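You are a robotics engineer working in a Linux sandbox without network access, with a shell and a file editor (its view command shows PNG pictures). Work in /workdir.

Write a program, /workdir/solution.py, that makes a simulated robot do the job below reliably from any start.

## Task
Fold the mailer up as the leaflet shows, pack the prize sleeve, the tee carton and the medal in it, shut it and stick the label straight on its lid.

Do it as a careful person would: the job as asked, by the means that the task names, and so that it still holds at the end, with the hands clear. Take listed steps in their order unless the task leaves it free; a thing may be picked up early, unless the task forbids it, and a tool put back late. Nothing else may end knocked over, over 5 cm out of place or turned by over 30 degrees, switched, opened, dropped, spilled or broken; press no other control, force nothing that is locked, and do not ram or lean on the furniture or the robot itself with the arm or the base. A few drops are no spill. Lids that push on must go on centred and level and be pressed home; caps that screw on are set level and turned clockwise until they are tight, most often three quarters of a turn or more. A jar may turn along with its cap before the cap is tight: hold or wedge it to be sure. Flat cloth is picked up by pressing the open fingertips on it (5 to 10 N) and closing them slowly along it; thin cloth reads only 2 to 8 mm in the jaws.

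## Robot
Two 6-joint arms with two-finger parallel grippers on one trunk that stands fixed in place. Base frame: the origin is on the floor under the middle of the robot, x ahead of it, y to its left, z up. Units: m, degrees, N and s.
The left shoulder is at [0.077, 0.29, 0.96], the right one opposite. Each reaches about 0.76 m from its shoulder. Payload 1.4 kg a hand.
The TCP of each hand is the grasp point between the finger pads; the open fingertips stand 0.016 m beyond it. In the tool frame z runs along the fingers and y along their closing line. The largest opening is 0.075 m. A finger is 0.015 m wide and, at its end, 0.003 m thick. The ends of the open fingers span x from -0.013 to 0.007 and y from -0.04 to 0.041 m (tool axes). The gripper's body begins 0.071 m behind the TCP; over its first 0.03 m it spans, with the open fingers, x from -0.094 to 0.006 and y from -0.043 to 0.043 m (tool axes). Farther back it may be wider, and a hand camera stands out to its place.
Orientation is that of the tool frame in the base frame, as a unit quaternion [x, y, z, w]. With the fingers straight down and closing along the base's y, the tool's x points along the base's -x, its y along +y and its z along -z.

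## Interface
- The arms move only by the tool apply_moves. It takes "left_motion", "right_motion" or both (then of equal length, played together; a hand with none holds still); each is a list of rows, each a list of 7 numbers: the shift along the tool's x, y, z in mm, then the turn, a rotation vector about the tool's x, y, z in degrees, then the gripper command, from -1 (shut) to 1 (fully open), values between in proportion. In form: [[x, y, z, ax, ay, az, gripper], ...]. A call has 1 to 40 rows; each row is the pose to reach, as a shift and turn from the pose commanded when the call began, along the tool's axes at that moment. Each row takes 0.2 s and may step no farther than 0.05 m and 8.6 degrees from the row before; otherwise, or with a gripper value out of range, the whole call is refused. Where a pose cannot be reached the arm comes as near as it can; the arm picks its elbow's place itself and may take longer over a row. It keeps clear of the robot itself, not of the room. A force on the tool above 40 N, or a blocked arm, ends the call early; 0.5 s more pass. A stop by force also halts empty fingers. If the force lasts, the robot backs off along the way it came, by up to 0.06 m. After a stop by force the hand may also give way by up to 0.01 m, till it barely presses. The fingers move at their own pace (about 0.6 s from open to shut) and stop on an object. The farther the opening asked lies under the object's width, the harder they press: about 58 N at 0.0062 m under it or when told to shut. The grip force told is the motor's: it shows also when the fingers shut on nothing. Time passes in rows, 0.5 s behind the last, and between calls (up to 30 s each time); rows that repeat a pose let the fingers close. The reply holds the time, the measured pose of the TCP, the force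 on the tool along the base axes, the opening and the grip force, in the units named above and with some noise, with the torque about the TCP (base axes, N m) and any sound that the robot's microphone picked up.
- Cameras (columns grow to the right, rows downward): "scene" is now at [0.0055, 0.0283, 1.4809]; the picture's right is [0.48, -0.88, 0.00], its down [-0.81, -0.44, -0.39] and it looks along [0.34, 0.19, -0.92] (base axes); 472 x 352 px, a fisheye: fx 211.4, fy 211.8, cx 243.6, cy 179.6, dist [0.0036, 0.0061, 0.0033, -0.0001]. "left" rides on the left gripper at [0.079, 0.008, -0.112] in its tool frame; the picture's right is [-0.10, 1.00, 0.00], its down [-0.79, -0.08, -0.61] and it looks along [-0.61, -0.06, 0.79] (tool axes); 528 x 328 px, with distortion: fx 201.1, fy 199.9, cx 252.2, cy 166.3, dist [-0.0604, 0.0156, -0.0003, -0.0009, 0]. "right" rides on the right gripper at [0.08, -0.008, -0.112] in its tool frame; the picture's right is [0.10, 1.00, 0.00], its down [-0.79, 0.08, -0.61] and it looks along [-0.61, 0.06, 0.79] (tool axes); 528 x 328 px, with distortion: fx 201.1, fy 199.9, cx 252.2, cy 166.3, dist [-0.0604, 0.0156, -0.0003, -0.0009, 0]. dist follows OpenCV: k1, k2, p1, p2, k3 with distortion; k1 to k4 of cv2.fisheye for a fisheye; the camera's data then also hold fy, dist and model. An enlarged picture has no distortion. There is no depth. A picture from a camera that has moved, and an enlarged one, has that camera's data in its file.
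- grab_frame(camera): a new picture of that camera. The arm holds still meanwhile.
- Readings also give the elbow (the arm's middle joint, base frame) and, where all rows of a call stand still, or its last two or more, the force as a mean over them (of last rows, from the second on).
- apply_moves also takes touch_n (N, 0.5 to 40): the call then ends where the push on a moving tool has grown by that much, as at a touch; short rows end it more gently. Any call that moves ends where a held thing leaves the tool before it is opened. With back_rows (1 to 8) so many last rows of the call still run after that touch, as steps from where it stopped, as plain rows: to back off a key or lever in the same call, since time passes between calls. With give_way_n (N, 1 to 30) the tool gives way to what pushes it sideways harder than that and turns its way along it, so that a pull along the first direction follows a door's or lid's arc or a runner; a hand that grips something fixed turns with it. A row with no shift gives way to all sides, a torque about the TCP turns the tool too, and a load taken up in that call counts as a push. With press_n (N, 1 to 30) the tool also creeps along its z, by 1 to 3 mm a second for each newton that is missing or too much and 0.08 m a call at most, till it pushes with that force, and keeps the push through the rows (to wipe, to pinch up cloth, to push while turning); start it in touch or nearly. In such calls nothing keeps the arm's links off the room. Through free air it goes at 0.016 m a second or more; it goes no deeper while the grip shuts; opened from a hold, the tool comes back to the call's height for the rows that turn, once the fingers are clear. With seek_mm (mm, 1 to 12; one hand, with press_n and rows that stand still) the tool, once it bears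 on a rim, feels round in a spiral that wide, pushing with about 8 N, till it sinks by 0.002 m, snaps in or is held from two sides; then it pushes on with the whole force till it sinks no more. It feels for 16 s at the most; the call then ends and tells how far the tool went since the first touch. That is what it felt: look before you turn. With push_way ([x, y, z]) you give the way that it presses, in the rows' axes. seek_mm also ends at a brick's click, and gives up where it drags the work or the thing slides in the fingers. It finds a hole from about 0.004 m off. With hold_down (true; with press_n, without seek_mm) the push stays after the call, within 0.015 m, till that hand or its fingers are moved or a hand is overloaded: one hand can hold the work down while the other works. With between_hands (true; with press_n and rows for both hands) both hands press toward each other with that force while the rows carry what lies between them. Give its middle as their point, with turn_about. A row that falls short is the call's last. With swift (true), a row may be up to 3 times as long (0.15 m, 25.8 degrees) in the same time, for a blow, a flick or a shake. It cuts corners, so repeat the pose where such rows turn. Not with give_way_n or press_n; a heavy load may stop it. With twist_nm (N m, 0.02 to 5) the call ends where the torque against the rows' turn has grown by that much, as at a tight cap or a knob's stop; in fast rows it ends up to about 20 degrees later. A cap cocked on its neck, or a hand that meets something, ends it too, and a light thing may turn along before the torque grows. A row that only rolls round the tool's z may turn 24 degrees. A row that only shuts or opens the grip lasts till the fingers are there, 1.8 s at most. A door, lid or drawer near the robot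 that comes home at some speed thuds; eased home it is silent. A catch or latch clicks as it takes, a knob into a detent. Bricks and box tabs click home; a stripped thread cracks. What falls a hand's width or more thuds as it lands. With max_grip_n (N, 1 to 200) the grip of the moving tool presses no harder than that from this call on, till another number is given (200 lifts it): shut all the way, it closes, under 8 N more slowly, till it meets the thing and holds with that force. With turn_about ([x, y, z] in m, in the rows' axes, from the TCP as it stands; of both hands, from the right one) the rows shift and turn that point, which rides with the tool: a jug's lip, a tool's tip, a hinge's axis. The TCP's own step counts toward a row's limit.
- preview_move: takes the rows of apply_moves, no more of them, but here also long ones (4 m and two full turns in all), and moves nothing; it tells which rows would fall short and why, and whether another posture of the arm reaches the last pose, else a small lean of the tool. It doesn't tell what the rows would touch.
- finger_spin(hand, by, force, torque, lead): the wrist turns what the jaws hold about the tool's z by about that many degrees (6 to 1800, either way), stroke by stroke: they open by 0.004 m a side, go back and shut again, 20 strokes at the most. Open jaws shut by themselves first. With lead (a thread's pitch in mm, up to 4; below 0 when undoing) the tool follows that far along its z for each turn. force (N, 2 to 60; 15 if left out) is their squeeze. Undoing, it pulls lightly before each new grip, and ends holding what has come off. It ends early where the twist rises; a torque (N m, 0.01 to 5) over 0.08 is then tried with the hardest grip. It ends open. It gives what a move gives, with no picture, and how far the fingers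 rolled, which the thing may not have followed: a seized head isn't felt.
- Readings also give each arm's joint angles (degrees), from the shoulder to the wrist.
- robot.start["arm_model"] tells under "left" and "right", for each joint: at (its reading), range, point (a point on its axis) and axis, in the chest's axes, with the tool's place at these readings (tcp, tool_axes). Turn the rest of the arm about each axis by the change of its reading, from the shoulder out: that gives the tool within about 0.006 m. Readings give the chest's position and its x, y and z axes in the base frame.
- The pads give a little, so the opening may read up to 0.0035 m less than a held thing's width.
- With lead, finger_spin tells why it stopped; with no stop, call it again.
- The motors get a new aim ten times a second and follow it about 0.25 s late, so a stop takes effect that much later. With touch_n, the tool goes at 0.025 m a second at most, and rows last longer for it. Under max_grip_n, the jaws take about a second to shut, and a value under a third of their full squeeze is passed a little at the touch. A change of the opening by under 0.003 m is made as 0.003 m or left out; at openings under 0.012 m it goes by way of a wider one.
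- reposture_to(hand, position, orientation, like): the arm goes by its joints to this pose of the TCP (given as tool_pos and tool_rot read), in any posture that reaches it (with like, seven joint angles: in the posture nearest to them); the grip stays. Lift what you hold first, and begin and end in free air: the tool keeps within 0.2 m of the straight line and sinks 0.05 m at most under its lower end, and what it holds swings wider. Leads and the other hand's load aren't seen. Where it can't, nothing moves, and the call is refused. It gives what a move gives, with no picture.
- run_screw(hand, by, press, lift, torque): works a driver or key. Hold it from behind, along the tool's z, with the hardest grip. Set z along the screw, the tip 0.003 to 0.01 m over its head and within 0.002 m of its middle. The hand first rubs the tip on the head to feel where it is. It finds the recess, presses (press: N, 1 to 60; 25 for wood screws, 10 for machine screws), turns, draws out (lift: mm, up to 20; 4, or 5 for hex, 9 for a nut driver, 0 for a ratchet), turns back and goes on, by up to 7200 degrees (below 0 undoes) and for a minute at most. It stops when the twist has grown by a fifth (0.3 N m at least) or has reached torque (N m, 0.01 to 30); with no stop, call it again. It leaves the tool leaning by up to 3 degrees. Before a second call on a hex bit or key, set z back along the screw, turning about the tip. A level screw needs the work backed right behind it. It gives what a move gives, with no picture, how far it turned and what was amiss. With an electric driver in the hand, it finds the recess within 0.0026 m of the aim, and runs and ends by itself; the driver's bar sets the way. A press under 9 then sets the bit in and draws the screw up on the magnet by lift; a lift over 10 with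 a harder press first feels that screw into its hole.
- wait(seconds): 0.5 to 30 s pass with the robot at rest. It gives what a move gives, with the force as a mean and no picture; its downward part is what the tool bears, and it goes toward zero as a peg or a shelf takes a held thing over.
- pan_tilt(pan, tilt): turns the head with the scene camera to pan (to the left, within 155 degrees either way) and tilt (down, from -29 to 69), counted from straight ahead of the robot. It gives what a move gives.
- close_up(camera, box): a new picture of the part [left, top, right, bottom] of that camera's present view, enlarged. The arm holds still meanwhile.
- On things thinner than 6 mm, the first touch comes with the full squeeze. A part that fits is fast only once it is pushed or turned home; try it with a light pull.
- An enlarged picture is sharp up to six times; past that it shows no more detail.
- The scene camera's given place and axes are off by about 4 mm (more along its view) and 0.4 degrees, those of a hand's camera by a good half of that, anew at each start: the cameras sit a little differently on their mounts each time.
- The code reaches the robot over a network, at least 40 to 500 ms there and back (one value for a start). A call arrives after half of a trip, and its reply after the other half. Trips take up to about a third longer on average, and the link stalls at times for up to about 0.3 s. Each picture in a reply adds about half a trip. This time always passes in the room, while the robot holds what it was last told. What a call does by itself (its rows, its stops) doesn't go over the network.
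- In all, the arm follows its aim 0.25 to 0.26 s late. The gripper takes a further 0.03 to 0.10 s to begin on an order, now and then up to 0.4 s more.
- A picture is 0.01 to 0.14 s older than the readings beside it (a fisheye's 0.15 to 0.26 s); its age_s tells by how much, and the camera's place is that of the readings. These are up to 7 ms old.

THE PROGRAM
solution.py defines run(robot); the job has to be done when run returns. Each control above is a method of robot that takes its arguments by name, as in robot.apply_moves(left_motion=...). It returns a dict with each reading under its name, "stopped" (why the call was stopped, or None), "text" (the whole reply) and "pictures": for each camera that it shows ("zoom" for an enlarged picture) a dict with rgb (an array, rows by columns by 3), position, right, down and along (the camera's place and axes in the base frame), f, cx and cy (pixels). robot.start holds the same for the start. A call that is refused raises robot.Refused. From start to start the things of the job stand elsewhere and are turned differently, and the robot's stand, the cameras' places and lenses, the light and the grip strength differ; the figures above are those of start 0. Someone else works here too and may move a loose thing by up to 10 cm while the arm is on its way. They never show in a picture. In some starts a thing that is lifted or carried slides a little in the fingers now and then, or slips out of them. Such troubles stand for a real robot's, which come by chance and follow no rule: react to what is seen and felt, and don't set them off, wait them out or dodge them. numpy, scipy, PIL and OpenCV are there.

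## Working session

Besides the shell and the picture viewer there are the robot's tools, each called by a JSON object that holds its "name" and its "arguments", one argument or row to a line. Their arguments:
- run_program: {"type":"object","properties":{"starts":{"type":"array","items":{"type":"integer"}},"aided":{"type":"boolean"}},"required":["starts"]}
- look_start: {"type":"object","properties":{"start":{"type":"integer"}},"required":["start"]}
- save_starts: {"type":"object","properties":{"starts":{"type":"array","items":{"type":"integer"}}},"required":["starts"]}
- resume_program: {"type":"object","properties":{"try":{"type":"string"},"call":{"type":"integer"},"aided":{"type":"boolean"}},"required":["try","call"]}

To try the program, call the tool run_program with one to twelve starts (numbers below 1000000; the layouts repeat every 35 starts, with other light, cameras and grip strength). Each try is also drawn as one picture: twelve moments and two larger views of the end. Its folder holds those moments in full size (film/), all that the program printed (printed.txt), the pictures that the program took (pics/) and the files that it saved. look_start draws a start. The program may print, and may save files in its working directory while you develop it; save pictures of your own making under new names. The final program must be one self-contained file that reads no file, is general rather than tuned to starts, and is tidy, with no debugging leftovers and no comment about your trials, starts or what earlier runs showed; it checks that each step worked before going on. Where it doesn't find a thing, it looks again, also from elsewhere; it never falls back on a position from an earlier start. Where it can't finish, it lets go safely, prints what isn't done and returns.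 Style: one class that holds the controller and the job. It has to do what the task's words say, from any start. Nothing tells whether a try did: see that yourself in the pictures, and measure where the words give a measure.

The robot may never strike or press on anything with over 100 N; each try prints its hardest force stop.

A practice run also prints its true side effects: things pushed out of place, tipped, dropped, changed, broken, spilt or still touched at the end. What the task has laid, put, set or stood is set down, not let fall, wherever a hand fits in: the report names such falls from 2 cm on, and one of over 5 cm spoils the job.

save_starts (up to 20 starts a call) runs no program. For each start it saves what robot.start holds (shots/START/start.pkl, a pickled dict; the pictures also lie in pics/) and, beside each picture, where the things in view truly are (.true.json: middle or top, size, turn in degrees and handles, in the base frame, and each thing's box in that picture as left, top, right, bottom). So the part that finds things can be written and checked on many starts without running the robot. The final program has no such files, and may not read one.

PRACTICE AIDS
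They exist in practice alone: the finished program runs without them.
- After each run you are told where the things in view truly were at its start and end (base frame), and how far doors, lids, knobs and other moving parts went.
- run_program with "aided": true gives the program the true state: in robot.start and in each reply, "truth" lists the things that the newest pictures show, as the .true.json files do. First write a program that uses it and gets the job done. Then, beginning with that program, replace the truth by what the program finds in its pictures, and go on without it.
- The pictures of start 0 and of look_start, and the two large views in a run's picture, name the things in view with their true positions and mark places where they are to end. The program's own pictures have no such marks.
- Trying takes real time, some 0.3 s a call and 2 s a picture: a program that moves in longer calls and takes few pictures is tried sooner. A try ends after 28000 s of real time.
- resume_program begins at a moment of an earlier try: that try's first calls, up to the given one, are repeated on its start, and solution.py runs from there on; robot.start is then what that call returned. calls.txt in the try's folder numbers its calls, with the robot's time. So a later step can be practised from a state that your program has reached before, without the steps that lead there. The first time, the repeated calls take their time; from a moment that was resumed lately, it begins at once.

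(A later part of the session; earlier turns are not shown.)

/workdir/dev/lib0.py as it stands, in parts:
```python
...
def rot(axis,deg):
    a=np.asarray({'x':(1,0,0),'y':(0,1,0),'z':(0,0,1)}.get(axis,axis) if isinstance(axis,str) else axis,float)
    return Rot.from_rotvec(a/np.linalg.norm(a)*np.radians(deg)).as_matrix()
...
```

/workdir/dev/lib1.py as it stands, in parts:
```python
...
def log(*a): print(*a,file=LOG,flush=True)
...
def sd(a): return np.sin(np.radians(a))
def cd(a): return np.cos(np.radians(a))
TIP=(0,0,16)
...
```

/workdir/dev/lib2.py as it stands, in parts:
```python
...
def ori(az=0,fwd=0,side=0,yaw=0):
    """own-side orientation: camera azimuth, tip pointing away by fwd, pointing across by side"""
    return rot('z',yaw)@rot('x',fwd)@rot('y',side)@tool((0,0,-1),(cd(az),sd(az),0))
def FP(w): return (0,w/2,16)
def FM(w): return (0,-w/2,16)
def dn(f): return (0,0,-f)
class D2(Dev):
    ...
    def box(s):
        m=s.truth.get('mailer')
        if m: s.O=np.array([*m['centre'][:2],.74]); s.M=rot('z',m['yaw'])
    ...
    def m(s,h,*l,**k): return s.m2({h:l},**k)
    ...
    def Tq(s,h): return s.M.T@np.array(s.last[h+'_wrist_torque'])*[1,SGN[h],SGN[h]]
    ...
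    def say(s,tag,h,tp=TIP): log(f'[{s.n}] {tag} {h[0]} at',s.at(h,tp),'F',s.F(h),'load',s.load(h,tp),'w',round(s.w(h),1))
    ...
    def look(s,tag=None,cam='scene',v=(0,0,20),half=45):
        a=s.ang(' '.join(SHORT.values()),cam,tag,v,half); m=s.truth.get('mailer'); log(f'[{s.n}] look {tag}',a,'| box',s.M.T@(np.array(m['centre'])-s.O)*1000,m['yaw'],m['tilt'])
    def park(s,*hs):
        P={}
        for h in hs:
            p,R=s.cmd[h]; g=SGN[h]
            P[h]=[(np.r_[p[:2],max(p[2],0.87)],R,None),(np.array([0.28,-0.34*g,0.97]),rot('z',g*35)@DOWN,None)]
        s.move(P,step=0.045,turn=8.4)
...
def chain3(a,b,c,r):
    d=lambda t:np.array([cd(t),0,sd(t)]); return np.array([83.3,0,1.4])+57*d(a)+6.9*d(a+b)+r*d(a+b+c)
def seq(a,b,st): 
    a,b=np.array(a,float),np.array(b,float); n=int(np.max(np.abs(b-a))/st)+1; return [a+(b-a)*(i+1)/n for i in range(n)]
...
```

```bash
cd /workdir; dev/lg 5 320; tail -1 $(ls -d runs/* | tail -1)/calls.txt
```

```text
[6] look None F=81.5 Lo=34.7 Li=17.1 Lfe=86.8 | box [ 9.3 -5.5  2. ] -94.0 0
want [159.4   0.   61.5]
[8] roll l at [160.7   3.4  63.6] F [ 0.6  0.5 -0.5] load [-0.9  0.3 -0.9] w 52.4
[9] look s53 F=81.5 Lo=36.1 Li=17.1 Lfe=86.8 | box [0. 0. 2.] -94.0 0
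want [122.6   0.   89.5]
[10] roll l at [120.4   3.   94.3] F [ 0.9  0.8 -0.8] load [-1.7  0.2 -1.9] w 52.4
[11] look s85 F=81.5 Lo=60.5 Lt=2.9 Li=20.2 Lfe=86.8 | box [0. 0. 3.] -94.0 1
want [70.4  0.  95.5]
[12] roll l at [69.8 -0.4 96.9] F [1.3 0.2 0.6] load [-1.7  0.3 -1.6] w 52.4
[13] look s123 Lo=88.3 Lt=5.1 Li=23.7 Lfe=89.0 | box [0. 0. 2.] -94.0 0
want [51.4  0.  81.5]
[14] roll l at [52.4 -0.7 84.5] F [1.3 0.8 2.4] load [-2.3  0.5 -4.1] w 52.4
[15] look s155 F=81.5 Lo=90.8 Lt=13.4 Li=39.4 Lfe=93.2 | box [0. 0. 2.] -94.0 0
want [45.4  0.  65.7]
[16] roll l at [47.2 -0.6 68.9] F [ 0.4 -1.1  2.2] load [-1.3  0.7 -4.6] w 49.6
[17] look s180 F=81.5 Lo=90.4 Lt=17.0 Li=62.2 Lfe=89.9 | box [0. 0. 2.] -94.0 0
want [47.1  0.  48.9]
[18] roll l at [55.4 -0.3 49.6] F [-0.4 -1.3  1.7] load [-0.9  0.3 -4.9] w 41.7
[19] look s206 F=81.5 Lo=84.0 Lt=16.4 Li=102.0 Lfe=88.0 | box [0. 0. 2.] -94.0 0
want [54.5  0.  36.4]
[20] roll l at [59.1  0.1 43.7] F [-0.3 -1.1  2.2] load [-0.2  0.7 -5.9] w 31.8
[21] look s230 F=81.8 Lo=84.5 Lt=13.7 Li=115.4 Lfe=88.2 | box [0. 0. 2.] -94.0 0
[23] look w24 F=81.9 Lo=89.2 Lt=13.3 Li=130.5 Lfe=89.3 | box [0. 0. 2.] -94.0 0
[24] shut l at [76.6  1.8 35.8] F [ 1.7 -3.3  3.4] load [-0.3  0.8 -4.1] w 13.3
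[25] look shut F=82.1 Lo=90.5 Lt=31.3 Li=131.2 Lfe=89.9 | box [0. 0. 2.] -94.0 0
[26] look sc F=82.1 Lo=90.5 Lt=31.3 Li=131.2 Lfe=89.9 | box [0. 0. 2.] -94.0 0
[28] look open F=82.1 Lo=88.1 Lt=23.6 Li=120.5 Lfe=89.0 | box [0. 0. 2.] -94.0 0
[30] look up F=82.1 Lo=50.9 Lt=14.6 Li=74.5 Lfe=86.9 | box [0. 0. 2.] -94.0 0
[32] look sc F=82.1 Lfe=86.9 | box [0. 0. 2.] -94.0 0
201 301.4 s close_up
```

View /workdir/t.png

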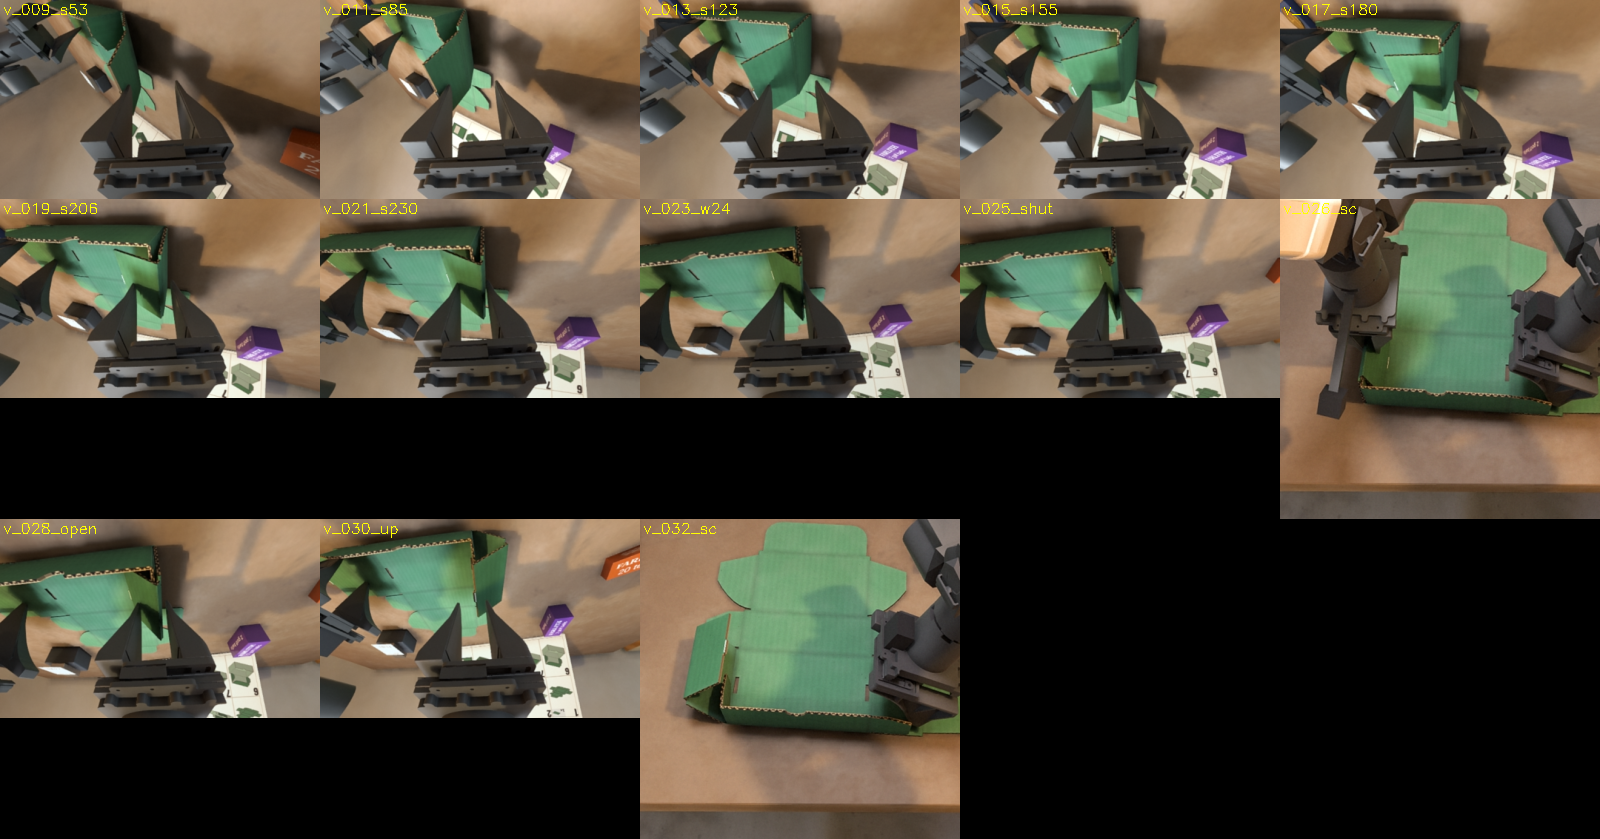

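```bash
cd /workdir; cat > dev/e30.py <<'EOF'
def run(robot):
    b=D2(robot); h,o='left','right'; b.dz={'left':0,'right':-3}
    b.look(); b.box()
    def wp(k):
        a,t,c,ln,w,f=k; T=a+t+c; n=np.array([-sd(T),0,cd(T)])
        return chain3(a,t,c,25)-n*1.5,rot('y',ln)@ori(-90,15,0),w,FP(w),n*f
    K=[(45,15,70,30,52,0),(70,15,72,28,50,1.5),(88,20,75,24,46,3),(90,35,85,18,40,4),(90,45,100,10,30,3)]
    v,R,w,tp,_=wp(K[0]); b.m(h,(v+[30,0,70],R,w,tp),(v+[15,0,15],R,w,tp),(v,R,w,tp),hold=1,max_grip_n=200)
    for k0,k1 in zip(K,K[1:]):
        b.m(h,*[wp(k) for k in seq(k0,k1,8)],hold=2); log('want',wp(k1)[0]); b.say('roll',h,FP(b.w(h))); b.look(f's{sum(k1[:3])}',h)
    R=ori(-90,15,0); b.m(h,((73,0,25),R,24,TIP,dn(3)),((75,0,14),R,24,TIP,dn(3)),step=0.006,hold=2); b.say('down',h); b.look('w24',h)
    for i in range(3):
        b.m(h,((79,0,12),R,0,TIP,dn(4+4*i)),hold=5); b.say('shut',h); b.look('shut',h)
        b.m(h,((79,0,12),R,20,TIP,dn(2)),hold=2); b.say('open',h); b.look(None,h)
    b.m(h,((76,0,20),R,34,TIP),hold=2); b.look('open',h); b.m(h,((76,0,100),R,34,TIP)); b.look('up',h); b.park(h); b.look('sc')
EOF
dev/mk e30; python3 dev/dry.py 12 0.425 0.036 -93; grep -E 'NO IK|LIMIT' /tmp/log.txt | head -5
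```

```text
calls 31 time 34
```

{"name": "resume_program", "arguments": {
  "try": "042_start12",
  "call": 201,
  "aided": true
}}

```text
start 12: the program ran to its end; ended at 333 s after 31 calls; force stops 0; side effects: pz box right side is still touched; picture: runs/043_start12/film.png
truly, at the start (base frame, m): mailer middle [0.384, 0.056, 0.741], turned -91.0 degrees; prize sleeve middle [0.609, 0.286, 0.761], turned -170.0 degrees; mailer inside top [0.388, 0.056, 0.743], turned -91.0 degrees; tee carton middle [0.455, 0.383, 0.749], turned 111.0 degrees; medal middle [0.355, -0.209, 0.749], turned -172.0 degrees; label middle [0.602, -0.17, 0.804], turned -97.0 degrees; mailer right front ear middle [0.307, -0.044, 0.741], turned to -0.0 degrees (shut 90.0, open 0.0); mailer right outer wall middle [0.383, -0.056, 0.741], turned to -0.0 degrees (shut 90.0, open 0.0); mailer right wall top middle [0.383, -0.088, 0.741], turned to -0.0 degrees (shut 90.0, open 0.0); mailer front wall middle [0.307, 0.057, 0.741], turned to 0.0 degrees (shut 90.0, open 0.0); mailer right inner wall middle [0.382, -0.119, 0.741], turned to -0.0 degrees (shut 90.0, open 0.0); mailer right back ear middle [0.459, -0.046, 0.741], turned to 0.0 degrees (shut 90.0, open 0.0); mailer left front ear middle [0.309, 0.158, 0.741], turned to -0.0 degrees (shut 90.0, open 0.0); mailer back wall middle [0.462, 0.055, 0.741], turned to -0.0 degrees (shut 90.0, open 0.0); mailer left outer wall middle [0.385, 0.168, 0.741], turned to -0.0 degrees (shut 90.0, open 0.0); mailer right lid wing middle [0.537, -0.038, 0.741], turned to 0.0 degrees (shut 90.0, open 0.0)
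truly, at the end (base frame, m): mailer middle [0.419, 0.028, 0.742], turned -94.0 degrees; prize sleeve middle [0.607, 0.298, 0.761], turned -179.0 degrees; mailer inside top [0.423, 0.027, 0.743], turned -94.0 degrees; tee carton middle [0.455, 0.383, 0.749], turned 111.0 degrees; medal middle [0.355, -0.209, 0.749], turned -172.0 degrees; label middle [0.602, -0.17, 0.804], turned -97.0 degrees; mailer right wall top middle [0.41, -0.116, 0.742], turned to 1.5 degrees (shut 90.0, open 0.0); mailer right outer wall middle [0.412, -0.084, 0.741], turned to -0.1 degrees (shut 90.0, open 0.0); mailer right inner wall middle [0.408, -0.147, 0.742], turned to 0.0 degrees (shut 90.0, open 0.0); mailer right front ear middle [0.361, -0.07, 0.768], turned to -0.5 degrees (shut 90.0, open 0.0); mailer right back ear middle [0.489, -0.078, 0.742], turned to 1.3 degrees (shut 90.0, open 0.0); mailer front wall middle [0.368, 0.031, 0.77], turned to 84.5 degrees (shut 90.0, open 0.0); mailer back wall middle [0.497, 0.023, 0.742], turned to 0.0 degrees (shut 90.0, open 0.0); mailer right lid wing middle [0.567, -0.075, 0.742], turned to 1.3 degrees (shut 90.0, open 0.0); mailer lid middle [0.572, 0.018, 0.742], turned to 0.2 degrees (shut 90.0, open 0.0); mailer left front ear middle [0.394, 0.11, 0.77], turned to 86.9 degrees (shut 90.0, open 0.0)
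truly, parts that move: mailer right front ear turns from 90 (shut) to 0 (open) degrees: -0 at the start, -0.6 to -0 on the way, -0.5 at the end; mailer right outer wall turns from 90 (shut) to 0 (open) degrees: -0 at the start, -0.1 to 1.7 on the way, -0.1 at the end; mailer right wall top turns from 90 (shut) to 0 (open) degrees: -0 at the start, -0 to 1.5 on the way, 1.5 at the end; mailer front wall turns from 90 (shut) to 0 (open) degrees: 0 at the start, 0 to 90.6 on the way, 84.5 at the end; mailer right inner wall turns from 90 (shut) to 0 (open) degrees: -0 at the start, -0 to -0 on the way, 0 at the end; mailer right back ear turns from 90 (shut) to 0 (open) degrees: 0 at the start, 0 to 1.3 on the way, 1.3 at the end; mailer left front ear turns from 90 (shut) to 0 (open) degrees: -0 at the start, -0 to 130.1 on the way, 86.9 at the end; mailer back wall turns from 90 (shut) to 0 (open) degrees: -0 at the start, -0 to -0 on the way, 0 at the end
```

```bash
cd /workdir; dev/lg 5 320; tail -1 $(ls -d runs/* | tail -1)/calls.txt
```

```text
[2] look None F=82.1 Lfe=86.9 | box [0. 0. 2.] -94.0 0
want [81.  0. 73.]
[4] roll l at [83.3 -6.4 67.4] F [-0.6 -0.4 -0.5] load [-0.5 -0.  -0.8] w 49.2
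[5] look s157 Lo=61.5 Lt=15.5 Li=82.8 Lfe=86.9 | box [0. 0. 2.] -94.0 0
want [58.1  0.  65.1]
[6] roll l at [65.5 -7.7 56.8] F [ 0.2 -0.3  1.6] load [-0.6  0.1 -1.8] w 46.2
[7] look s183 F=82.1 Lo=73.4 Lt=18.7 Li=95.6 Lfe=86.9 | box [0. 0. 2.] -94.0 0
want [56.9  0.  52.9]
[8] roll l at [65.  -7.4 53.1] F [-0.3 -1.8  4.9] load [-0.1  0.9 -5.8] w 39.8
[9] look s210 F=82.5 Lo=75.1 Lt=18.9 Li=98.7 Lfe=94.7 | box [0. 0. 2.] -94.0 0
want [62.9  0.  43.7]
[10] roll l at [62.7 -6.3 51.2] F [ 0.1 -3.6  6.1] load [ 1.6  1.3 -6.7] w 31.5
[11] look s235 F=84.2 Lo=81.5 Lt=5.8 Li=111.2 Lfe=106.8 | box [-1.  -0.1  1. ] -94.0 0
[12] down l at [68.2 -7.4 45.8] F [ 4.3 -5.3 19.1] load [ -0.6   4.8 -19.8] w 28.3
[13] look w24 F=90.2 Lo=91.5 Lt=-5.5 Li=122.1 Lfe=130.1 | box [-1.  -0.1  1. ] -94.0 0
[14] shut l at [70.3 -7.3 45.4] F [ 4.5 -6.5 20.3] load [ -0.7   5.2 -21.6] w 25.3
[15] look shut F=90.1 Lo=91.4 Lt=-7.6 Li=126.6 Lfe=122.8 | box [-1.  -0.1  1. ] -94.0 0
[16] open l at [71.3 -7.2 45.5] F [ 2.6 -5.1 18.4] load [ -0.7   5.2 -19.7] w 24.4
[17] look None F=90.1 Lo=91.3 Lt=-6.3 Li=127.5 Lfe=118.5 | box [0. 0. 1.] -94.0 0
[18] shut l at [78.5 -6.6 36.6] F [ 1.4 -3.3 18.9] load [ -1.1   3.8 -21.5] w 10.0
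[19] look shut F=90.6 Lo=90.7 Lt=36.5 Li=132.4 Lfe=90.3 | box [0. 0. 1.] -94.0 0
[20] open l at [75.2 -3.4 15.1] F [-0.7  0.1  1.7] load [ 0.7  0.5 -3.5] w 19.8
[21] look None F=90.1 Lo=90.5 Lt=32.7 Li=130.9 Lfe=90.1 | box [0. 0. 2.] -94.0 0
[22] shut l at [80.2 -4.6 12.6] F [-0.5  0.6  9.8] load [  0.    0.2 -12.7] w 8.1
[23] look shut F=90.2 Lo=90.6 Lt=54.3 Li=124.9 Lfe=89.9 | box [0. 0. 2.] -94.0 0
[24] open l at [78.  -7.2  5.7] F [-0.   1.1  0.6] load [ 0.7 -0.1  0.8] w 20.6
[25] look None F=90.0 Lo=90.3 Lt=46.3 Li=123.9 Lfe=89.8 | box [0. 0. 2.] -94.0 0
[27] look open F=89.7 Lo=89.0 Lt=38.7 Li=118.9 Lfe=89.3 | box [0. 0. 4.] -94.0 2
[29] look up F=84.6 Lo=52.3 Lt=26.3 Li=76.1 Lfe=87.0 | box [-1.  -0.1  2. ] -94.0 0
[31] look sc F=84.5 Lfe=86.9 | box [-1.  -0.1  2. ] -94.0 0
232 333.2 s close_up
```

```bash
cd /workdir; cat > dev/e31.py <<'EOF'
def run(robot):
    b=D2(robot); h,o='left','right'; b.dz={'left':0,'right':-3}
    b.look(); b.box()
    R=lambda ln:rot('y',ln)@ori(-90,15,0)
    def ow(a,r): return np.array([83.3+r*cd(a)+1.4*sd(a),0,1.4+r*sd(a)-1.4*cd(a)])
    def wp(k):
        a,r,ln,w,f,fz=k; return ow(a,r),R(ln),w,FM(w),(-f*sd(a),0,f*cd(a)-fz)
    K=[(40,45,60,48,0,0),(65,45,48,48,1.5,0),(90,45,35,46,2.6,0),(90,34,15,42,2.6,2),(90,22,5,30,2.6,3),(90,13,0,22,2,3)]
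    v,Rr,w,tp,_=wp(K[0]); b.m(h,(v+[40,0,60],Rr,w,tp),(v+[25,0,5],Rr,w,tp),(v,Rr,w,tp),hold=1,max_grip_n=200)
    for k0,k1 in zip(K,K[1:]):
        b.m(h,*[wp(k) for k in seq(k0,k1,8)],hold=2); b.say('roll',h,FM(b.w(h))); b.look(None,h)
    b.m(h,((79,0,14),R(0),0,TIP,dn(4)),hold=5,max_grip_n=22); b.say('shut',h); b.look('shut',h)
    for be in (7,14,21,28):
        L=45; w=(9+L*sd(be))/cd(be); C=np.array([85,0,58.]); 
        b.m(h,(C,R(-be),0,(0,-w/2,16-L),dn(8)),turn=2,hold=3); b.say('lean',h,FP(b.w(h))); log(b.Tq(h)*100); b.look(f'l{be}',h)
    b.m(h,(C,R(-be),55,(0,-w/2,16-L)),hold=2); b.look('open',h); b.m(h,((70,0,100),R(0),55,TIP)); b.look('up',h); b.park(h); b.look('sc')
EOF
dev/mk e31; python3 dev/dry.py 12 0.419 0.028 -94; grep -E 'NO IK|LIMIT' /tmp/log.txt | head -5
```

```text
calls 29 time 34
```

{"name": "resume_program", "arguments": {
  "try": "043_start12",
  "call": 232,
  "aided": true
}}

```text
start 12: the program ran to its end; ended at 364 s after 29 calls; force stops 0; side effects: pz box right side is still touched; picture: runs/044_start12/film.png
truly, at the start (base frame, m): mailer middle [0.384, 0.056, 0.741], turned -91.0 degrees; prize sleeve middle [0.609, 0.286, 0.761], turned -170.0 degrees; mailer inside top [0.388, 0.056, 0.743], turned -91.0 degrees; tee carton middle [0.455, 0.383, 0.749], turned 111.0 degrees; medal middle [0.355, -0.209, 0.749], turned -172.0 degrees; label middle [0.602, -0.17, 0.804], turned -97.0 degrees; mailer right front ear middle [0.307, -0.044, 0.741], turned to -0.0 degrees (shut 90.0, open 0.0); mailer right outer wall middle [0.383, -0.056, 0.741], turned to -0.0 degrees (shut 90.0, open 0.0); mailer right wall top middle [0.383, -0.088, 0.741], turned to -0.0 degrees (shut 90.0, open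 0.0); mailer front wall middle [0.307, 0.057, 0.741], turned to 0.0 degrees (shut 90.0, open 0.0); mailer right inner wall middle [0.382, -0.119, 0.741], turned to -0.0 degrees (shut 90.0, open 0.0); mailer right back ear middle [0.459, -0.046, 0.741], turned to 0.0 degrees (shut 90.0, open 0.0); mailer left front ear middle [0.309, 0.158, 0.741], turned to -0.0 degrees (shut 90.0, open 0.0); mailer back wall middle [0.462, 0.055, 0.741], turned to -0.0 degrees (shut 90.0, open 0.0); mailer left outer wall middle [0.385, 0.168, 0.741], turned to -0.0 degrees (shut 90.0, open 0.0); mailer right lid wing middle [0.537, -0.038, 0.741], turned to 0.0 degrees (shut 90.0, open 0.0)
truly, at the end (base frame, m): mailer middle [0.424, 0.028, 0.742], turned -95.0 degrees; prize sleeve middle [0.607, 0.298, 0.761], turned -179.0 degrees; mailer inside top [0.428, 0.028, 0.743], turned -95.0 degrees; tee carton middle [0.455, 0.383, 0.749], turned 111.0 degrees; medal middle [0.355, -0.209, 0.749], turned -172.0 degrees; label middle [0.602, -0.17, 0.804], turned -97.0 degrees; mailer right wall top middle [0.411, -0.115, 0.742], turned to 1.5 degrees (shut 90.0, open 0.0); mailer right outer wall middle [0.414, -0.083, 0.741], turned to -0.1 degrees (shut 90.0, open 0.0); mailer right inner wall middle [0.408, -0.146, 0.742], turned to 0.0 degrees (shut 90.0, open 0.0); mailer right front ear middle [0.365, -0.068, 0.769], turned to -0.5 degrees (shut 90.0, open 0.0); mailer right back ear middle [0.49, -0.079, 0.742], turned to 1.4 degrees (shut 90.0, open 0.0); mailer front wall middle [0.374, 0.033, 0.77], turned to 88.2 degrees (shut 90.0, open 0.0); mailer back wall middle [0.501, 0.021, 0.742], turned to 0.0 degrees (shut 90.0, open 0.0); mailer right lid wing middle [0.568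, -0.078, 0.742], turned to 1.4 degrees (shut 90.0, open 0.0); mailer left inner wall middle [0.431, 0.105, 0.772], turned to 98.1 degrees (shut 90.0, open 0.0); mailer lid middle [0.577, 0.014, 0.742], turned to 0.0 degrees (shut 90.0, open 0.0)
truly, parts that move: mailer right front ear turns from 90 (shut) to 0 (open) degrees: -0 at the start, -0.6 to -0 on the way, -0.5 at the end; mailer right outer wall turns from 90 (shut) to 0 (open) degrees: -0 at the start, -0.1 to 1.7 on the way, -0.1 at the end; mailer right wall top turns from 90 (shut) to 0 (open) degrees: -0 at the start, -0 to 1.5 on the way, 1.5 at the end; mailer front wall turns from 90 (shut) to 0 (open) degrees: 0 at the start, 0 to 90.6 on the way, 88.2 at the end; mailer right inner wall turns from 90 (shut) to 0 (open) degrees: -0 at the start, -0 to -0 on the way, 0 at the end; mailer right back ear turns from 90 (shut) to 0 (open) degrees: 0 at the start, 0 to 1.6 on the way, 1.4 at the end; mailer left front ear turns from 90 (shut) to 0 (open) degrees: -0 at the start, -0 to 130.1 on the way, 89.4 at the end; mailer back wall turns from 90 (shut) to 0 (open) degrees: -0 at the start, -0 to -0 on the way, 0 at the end
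```

```bash
cd /workdir; dev/lg 4 400; tail -1 $(ls -d runs/* | tail -1)/calls.txt
```

```text
[2] look None F=84.5 Li=75.8 Lfe=86.9 | box [0. 0. 2.] -94.0 0
[4] roll l at [101.2  -3.   41.2] F [-0.4 -0.2 -1. ] load [-0.7  0.   0.3] w 48.3
[5] look None F=84.5 Lo=66.9 Lt=26.3 Li=75.8 Lfe=86.9 | box [0. 0. 2.] -94.0 0
[6] roll l at [82.1 -3.3 45.2] F [1.6 0.3 0.6] load [-1.8  0.  -0.1] w 45.4
[7] look None F=84.4 Lo=90.4 Lt=26.3 Li=75.8 Lfe=90.3 | box [0. 0. 2.] -94.0 0
[8] roll l at [81.5 -2.7 36.9] F [ 1.2 -1.1  0.8] load [-1.8 -0.1 -2.3] w 42.4
[9] look None F=84.4 Lo=90.4 Lt=28.3 Li=83.7 Lfe=90.0 | box [0. 0. 2.] -94.0 0
[10] roll l at [81.4 -2.6 24.1] F [ 0.8 -0.7  1.9] load [-1.8 -0.1 -3. ] w 30.3
[11] look None F=84.2 Lo=90.4 Lt=36.5 Li=109.2 Lfe=89.9 | box [0. 0. 2.] -94.0 0
[12] roll l at [81.9 -2.7 14.2] F [0.9 0.4 2.2] load [-1.3 -0.1 -2.7] w 21.7
[13] look None F=84.2 Lo=89.8 Lt=39.9 Li=123.0 Lfe=89.4 | box [0. 0. 2.] -94.0 0
[14] shut l at [79.6 -2.1 12.3] F [-1.7  2.7  3.4] load [-0.1 -0.  -3.3] w 8.4
[15] look shut F=84.3 Lo=90.6 Lt=54.9 Li=124.3 Lfe=89.9 | box [0. 0. 2.] -94.0 0
[16] lean l at [75.1  1.7 11.4] F [ 5.3 -4.3  7.7] load [ 1.3  1.  -7.4] w 9.3
[ 59.2 115.2  19. ]
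[17] look l7 F=84.3 Lo=90.5 Lt=58.9 Li=120.7 Lfe=89.9 | box [-0.2  3.   2. ] -95.0 0
[18] lean l at [74.7  3.5 12.9] F [ 4.4 -2.6  7.9] load [ 1.4  1.5 -7.8] w 13.2
[ 28.2 130.4  20. ]
[19] look l14 F=84.4 Lo=90.5 Lt=65.2 Li=114.6 Lfe=90.0 | box [-0.3  5.   3. ] -95.0 1
[20] lean l at [74.5  3.6 12.1] F [ 6.3 -2.3  9.7] load [ 1.3  2.1 -7.7] w 18.4
[  3.9 141.1  19. ]
[21] look l21 F=84.5 Lo=90.5 Lt=78.4 Li=102.0 Lfe=90.0 | box [-0.3  5.   4. ] -95.0 2
   ! heard: click
[22] lean l at [74.6  3.4  9.8] F [ 5.3 -2.  10.8] load [ 1.2  2.2 -6.9] w 23.8
[  1.6 151.3  18. ]
[23] look l28 F=84.7 Lo=90.5 Lt=82.7 Li=97.8 Lfe=90.0 | box [-0.3  5.   4. ] -95.0 2
[25] look open F=87.9 Lo=89.5 Lt=81.1 Li=98.1 Lfe=89.4 | box [-0.3  5.   2. ] -95.0 0
[27] look up F=88.0 Lo=89.5 Lt=81.1 Li=98.1 Lfe=89.4 | box [-0.3  5.   2. ] -95.0 0
[29] look sc F=88.2 Li=98.1 | box [-0.3  5.   2. ] -95.0 0
261 363.7 s close_up
```

```bash
cd /workdir; cat dev/lay2.py | head -50; python3 dev/lay2.py; ls -t *.png | head -3
```

```text
import sys,json,pickle; sys.path.insert(0,'dev')
from cam import *
ims=[]
for s in range(35):
    c=load(f'shots/{s}/pics/000_scene.png')
    im=ortho(c,np.array([0,0,.74]),np.array([0,-1.,0]),np.array([1.,0,0]),(-520,520),(100,950),4.0)
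    im=im[:,:,::-1].copy()
    for x in (300,500,700): cv2.line(im,(0,int((950-x)/4)),(8,int((950-x)/4)),(255,255,255))
    cv2.line(im,(130,200),(130,213),(255,255,255))
    cv2.putText(im,str(s),(10,14),0,0.5,(0,255,255),1); ims.append(im)
ims.append(im*0)
cv2.imwrite('t.png',np.vstack([np.hstack(ims[i:i+6]) for i in range(0,36,6)]))
t.png
t2.png
ov24.png
```

```bash
cd /workdir; ls dev; cat dev/lib0.py; cat dev/kin2.py; cat dev/mk; cat dev/lg
```

```text
bodyfit.py
cal12.py
cam.py
dry.py
e1.py
e10.py
e11.py
e12.py
e13.py
e14.py
e15.py
e16.py
e17.py
e18.py
e19.py
e2.py
e20.py
e21.py
e22.py
e23.py
e24.py
e25.py
e26.py
e27.py
e28.py
e29.py
e3.py
e30.py
e31.py
e4.py
e5.py
e6.py
e7.py
e8.py
e9.py
fitarm.py
fitarm2.py
fitarm3.py
fitarm4.py
kfit.py
kin.py
kin2.py
ks.py
lagfit.py
lay.py
lay2.py
lg
lib0.py
lib1.py
lib2.py
mk
mkcal.py
mont.py
o1.py
pnp.py
pnp12.pkl
pnp14.pkl
pnp18.pkl
q1.py
q2.py
t_kin.py
import numpy as np, pickle, cv2
from scipy.spatial.transform import Rotation as Rot

def rot(axis,deg):
    a=np.asarray({'x':(1,0,0),'y':(0,1,0),'z':(0,0,1)}.get(axis,axis) if isinstance(axis,str) else axis,float)
    return Rot.from_rotvec(a/np.linalg.norm(a)*np.radians(deg)).as_matrix()
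DOWN=np.diag([-1.,1,-1])

class Bot:
    def __init__(s,robot):
        s.r=robot; s.last=robot.start; s.n=0
        s.cmd={h:s.read(h) for h in('left','right')}
        s.grip={h:float(np.clip(s.last[h+'_width']/0.075*2-1,-1,1)) for h in('left','right')}
        s.truth={}; s.note(robot.start)
    def note(s,r):
        for t in r.get('truth',[]) or []: s.truth[t['name']]=t
    def read(s,h):
        return np.array(s.last[h+'_tool_pos'],float),Rot.from_quat(s.last[h+'_tool_rot']).as_matrix()
    def call(s,name,**k):
        r=getattr(s.r,name)(**k); s.n+=1
        if 'left_tool_pos' in r: s.last=r
        s.note(r)
        for line in r['text'].split('\n'):
            k=line.split(':')[0]
            if name in('apply_moves','wait') and not (k.startswith(('time_s','left_','right_','chest','head pan')) or 'joints allow' in k or k.startswith(('truth','stops so far'))): log('   !',line[:230])
        return r
    def move(s,paths,step=0.03,turn=7.0,hold=0,**k):
        """paths: hand -> list of (p,R,grip) waypoints, equal counts"""
        hands=list(paths); cur={h:(*s.cmd[h],s.grip[h]) for h in hands}; rows={h:[] for h in hands}
        for i in range(len(paths[hands[0]])):
            n=1; tg={}
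            for h in hands:
                p,R,g=paths[h][i]; p0,R0,g0=cur[h]
                p=p0 if p is None else np.asarray(p,float); R=R0 if R is None else R; g=g0 if g is None else g
                tg[h]=(p,R,g)
                n=max(n,int(np.ceil(np.linalg.norm(p-p0)/step-1e-6)),int(np.ceil(np.degrees(Rot.from_matrix(R0.T@R).magnitude())/turn-1e-6)))
            for h in hands:
                p,R,g=tg[h]; p0,R0,g0=cur[h]; rv=Rot.from_matrix(R0.T@R).as_rotvec()
                for j in range(1,n+1):
                    rows[h].append((p0+(p-p0)*j/n,R0@Rot.from_rotvec(rv*j/n).as_matrix(),g0+(g-g0)*j/n))
                cur[h]=tg[h]
        for h in hands: rows[h]+= [rows[h][-1]]*hold
        N=len(rows[hands[0]])
        for a in range(0,N,40):
            args={}
            for h in hands:
                p0,R0=s.cmd[h]
                args[h+'_motion']=[[*map(float,R0.T@(p-p0)*1000),*map(float,np.degrees(Rot.from_matrix(R0.T@R).as_rotvec())),float(g)] for p,R,g in rows[h][a:a+40]]
            r=s.call('apply_moves',**args,**k)
            for h in hands:
                p,R,g=rows[h][min(a+40,N)-1]; s.cmd[h]=(p,R); s.grip[h]=g
            if r['stopped'] or 'out of reach' in r['text'] or 'short by' in r['text']:
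                pass
                for h in hands: s.cmd[h]=s.read(h)
                break
        return r
    def go(s,h,p=None,R=None,g=None,**k): return s.move({h:[(p,R,g)]},**k)
    def pix(s,cam,P):
        d=np.asarray(P)-cam['position']; v=np.array([d@cam['right'],d@cam['down'],d@cam['along']])
        if cam.get('model')=='fisheye':
            r=np.hypot(v[0],v[1]); th=np.arctan2(r,v[2]); k=cam['dist']; t=th*(1+k[0]*th**2+k[1]*th**4+k[2]*th**6+k[3]*th**8)
            return np.array([cam['cx']+cam['f']*t*v[0]/r,cam['cy']+cam['fy']*t*v[1]/r])
        x,y=v[0]/v[2],v[1]/v[2]
        if 'dist' in cam:
            k=cam['dist']; r2=x*x+y*y; f=1+k[0]*r2+k[1]*r2*r2; x,y=x*f,y*f
        return np.array([cam['cx']+cam['f']*x,cam['cy']+cam.get('fy',cam['f'])*y])
    def frame(s,c):
        r=s.call('grab_frame',camera=c); return r['pictures'][c]
    def zoom(s,c,cam,P,half):
        u=s.pix(cam,P)
        H,W=cam['rgb'].shape[:2]
        u=np.clip(u,half,[W-half,H-half])
        r=s.call('close_up',camera=c,box=[int(u[0]-half),int(u[1]-half),int(u[0]+half),int(u[1]+half)])
        return r['pictures']['zoom']
QMIN=np.array([-148,-88,2,-88,2,-118.]); QMAX=np.array([173,118,175,88,178,118.])
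def chain(h):
    s=1 if h=='left' else -1
    P=np.array([[.06,.3*s,.96],[.08,.3*s,.96],[.08,.3*s,1.224],[.325,.3*s,1.284],[.399,.3*s,1.284],[.399,.3*s,1.284]])
    A=np.array([[0,0,-s],[0,1,0],[0,1,0],[0,1,0],[0,0,s],[-s,0,0.]])
    return P,A,np.array([.5653,.3*s,1.24]),np.array([[0,0,1.],[0,1,0],[-1,0,0]])
Q0=np.array([0,0,90,0,90,0.])
def fk(h,q,full=False):
    P,A,t,T=chain(h); R=np.eye(3); o=np.zeros(3); Ps=[];As=[]
    for i in range(6):
        Ps.append(R@P[i]+o); As.append(R@A[i])
        Ri=Rot.from_rotvec(A[i]*np.radians(q[i]-Q0[i])).as_matrix()
        o=o+R@(P[i]-Ri@P[i]); R=R@Ri
    if full: return R@t+o,R@T,np.array(Ps),np.array(As)
    return R@t+o,R@T
def ik(h,p,R):
    s=1 if h=='left' else -1
    W=np.asarray(p)-0.044*R[:,0]-0.1663*R[:,2]-[.06,.3*s,.96]
    a=np.arctan2(W[1],W[0]); Rz=rot('z',np.degrees(a)); L=Rz.T@R; z=L[:,2]
    yaw=np.arcsin(np.clip(z[1],-1,1)); pitch=np.arctan2(-z[2],z[0])
    u=np.hypot(W[0],W[1])-0.02-0.074*np.cos(pitch); v=W[2]+0.074*np.sin(pitch)
    l1,l2=0.264,np.hypot(.245,.06); d=np.hypot(u,v); c=(d*d-l1*l1-l2*l2)/(2*l1*l2)
    if abs(c)>1: return None
    e=np.arccos(c); q2=np.arctan2(u,v)-np.arctan2(l2*np.sin(e),l1+l2*np.cos(e)); q4=e+np.arctan2(.06,.245)
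    q5=pitch-q2-(q4-np.pi/2)
    M=(rot('y',np.degrees(pitch))@rot('z',np.degrees(yaw))).T@L
    roll=np.arctan2(M[2,1],M[1,1])
    q=np.degrees([-s*a,q2,q4,q5,np.pi/2+s*yaw,-s*roll]); q[3]=(q[3]+180)%360-180
    return q
def margin(h,p,R):
    q=ik(h,p,R)
    if q is None: return -99
    m=np.minimum(q-QMIN,QMAX-q); m[2]=min(m[2],(q[2]-20))
    return m.min()
def joints(r,h):
    q=r[h+'_joint angles']; return np.array([q[0],q[1],*q[3:]])
#!/bin/bash
cd /workdir; cat dev/lib0.py dev/kin2.py dev/cal12.py dev/lib1.py dev/lib2.py $(for f in "$@"; do echo dev/$f.py; done) > solution.py
#!/bin/bash
# usage: lg cols width [glob]  : log and montage of the newest run
d=$(ls -d /workdir/runs/* | tail -1); cd $d; sed 's/ [A-Za-z]*=-\?[01]\.[0-9]\b//g; s/array//' log.txt
[ -n "$1" ] && python3 /workdir/dev/mont.py /workdir/t.png $1 $2 ${3:-v_*.png}
```

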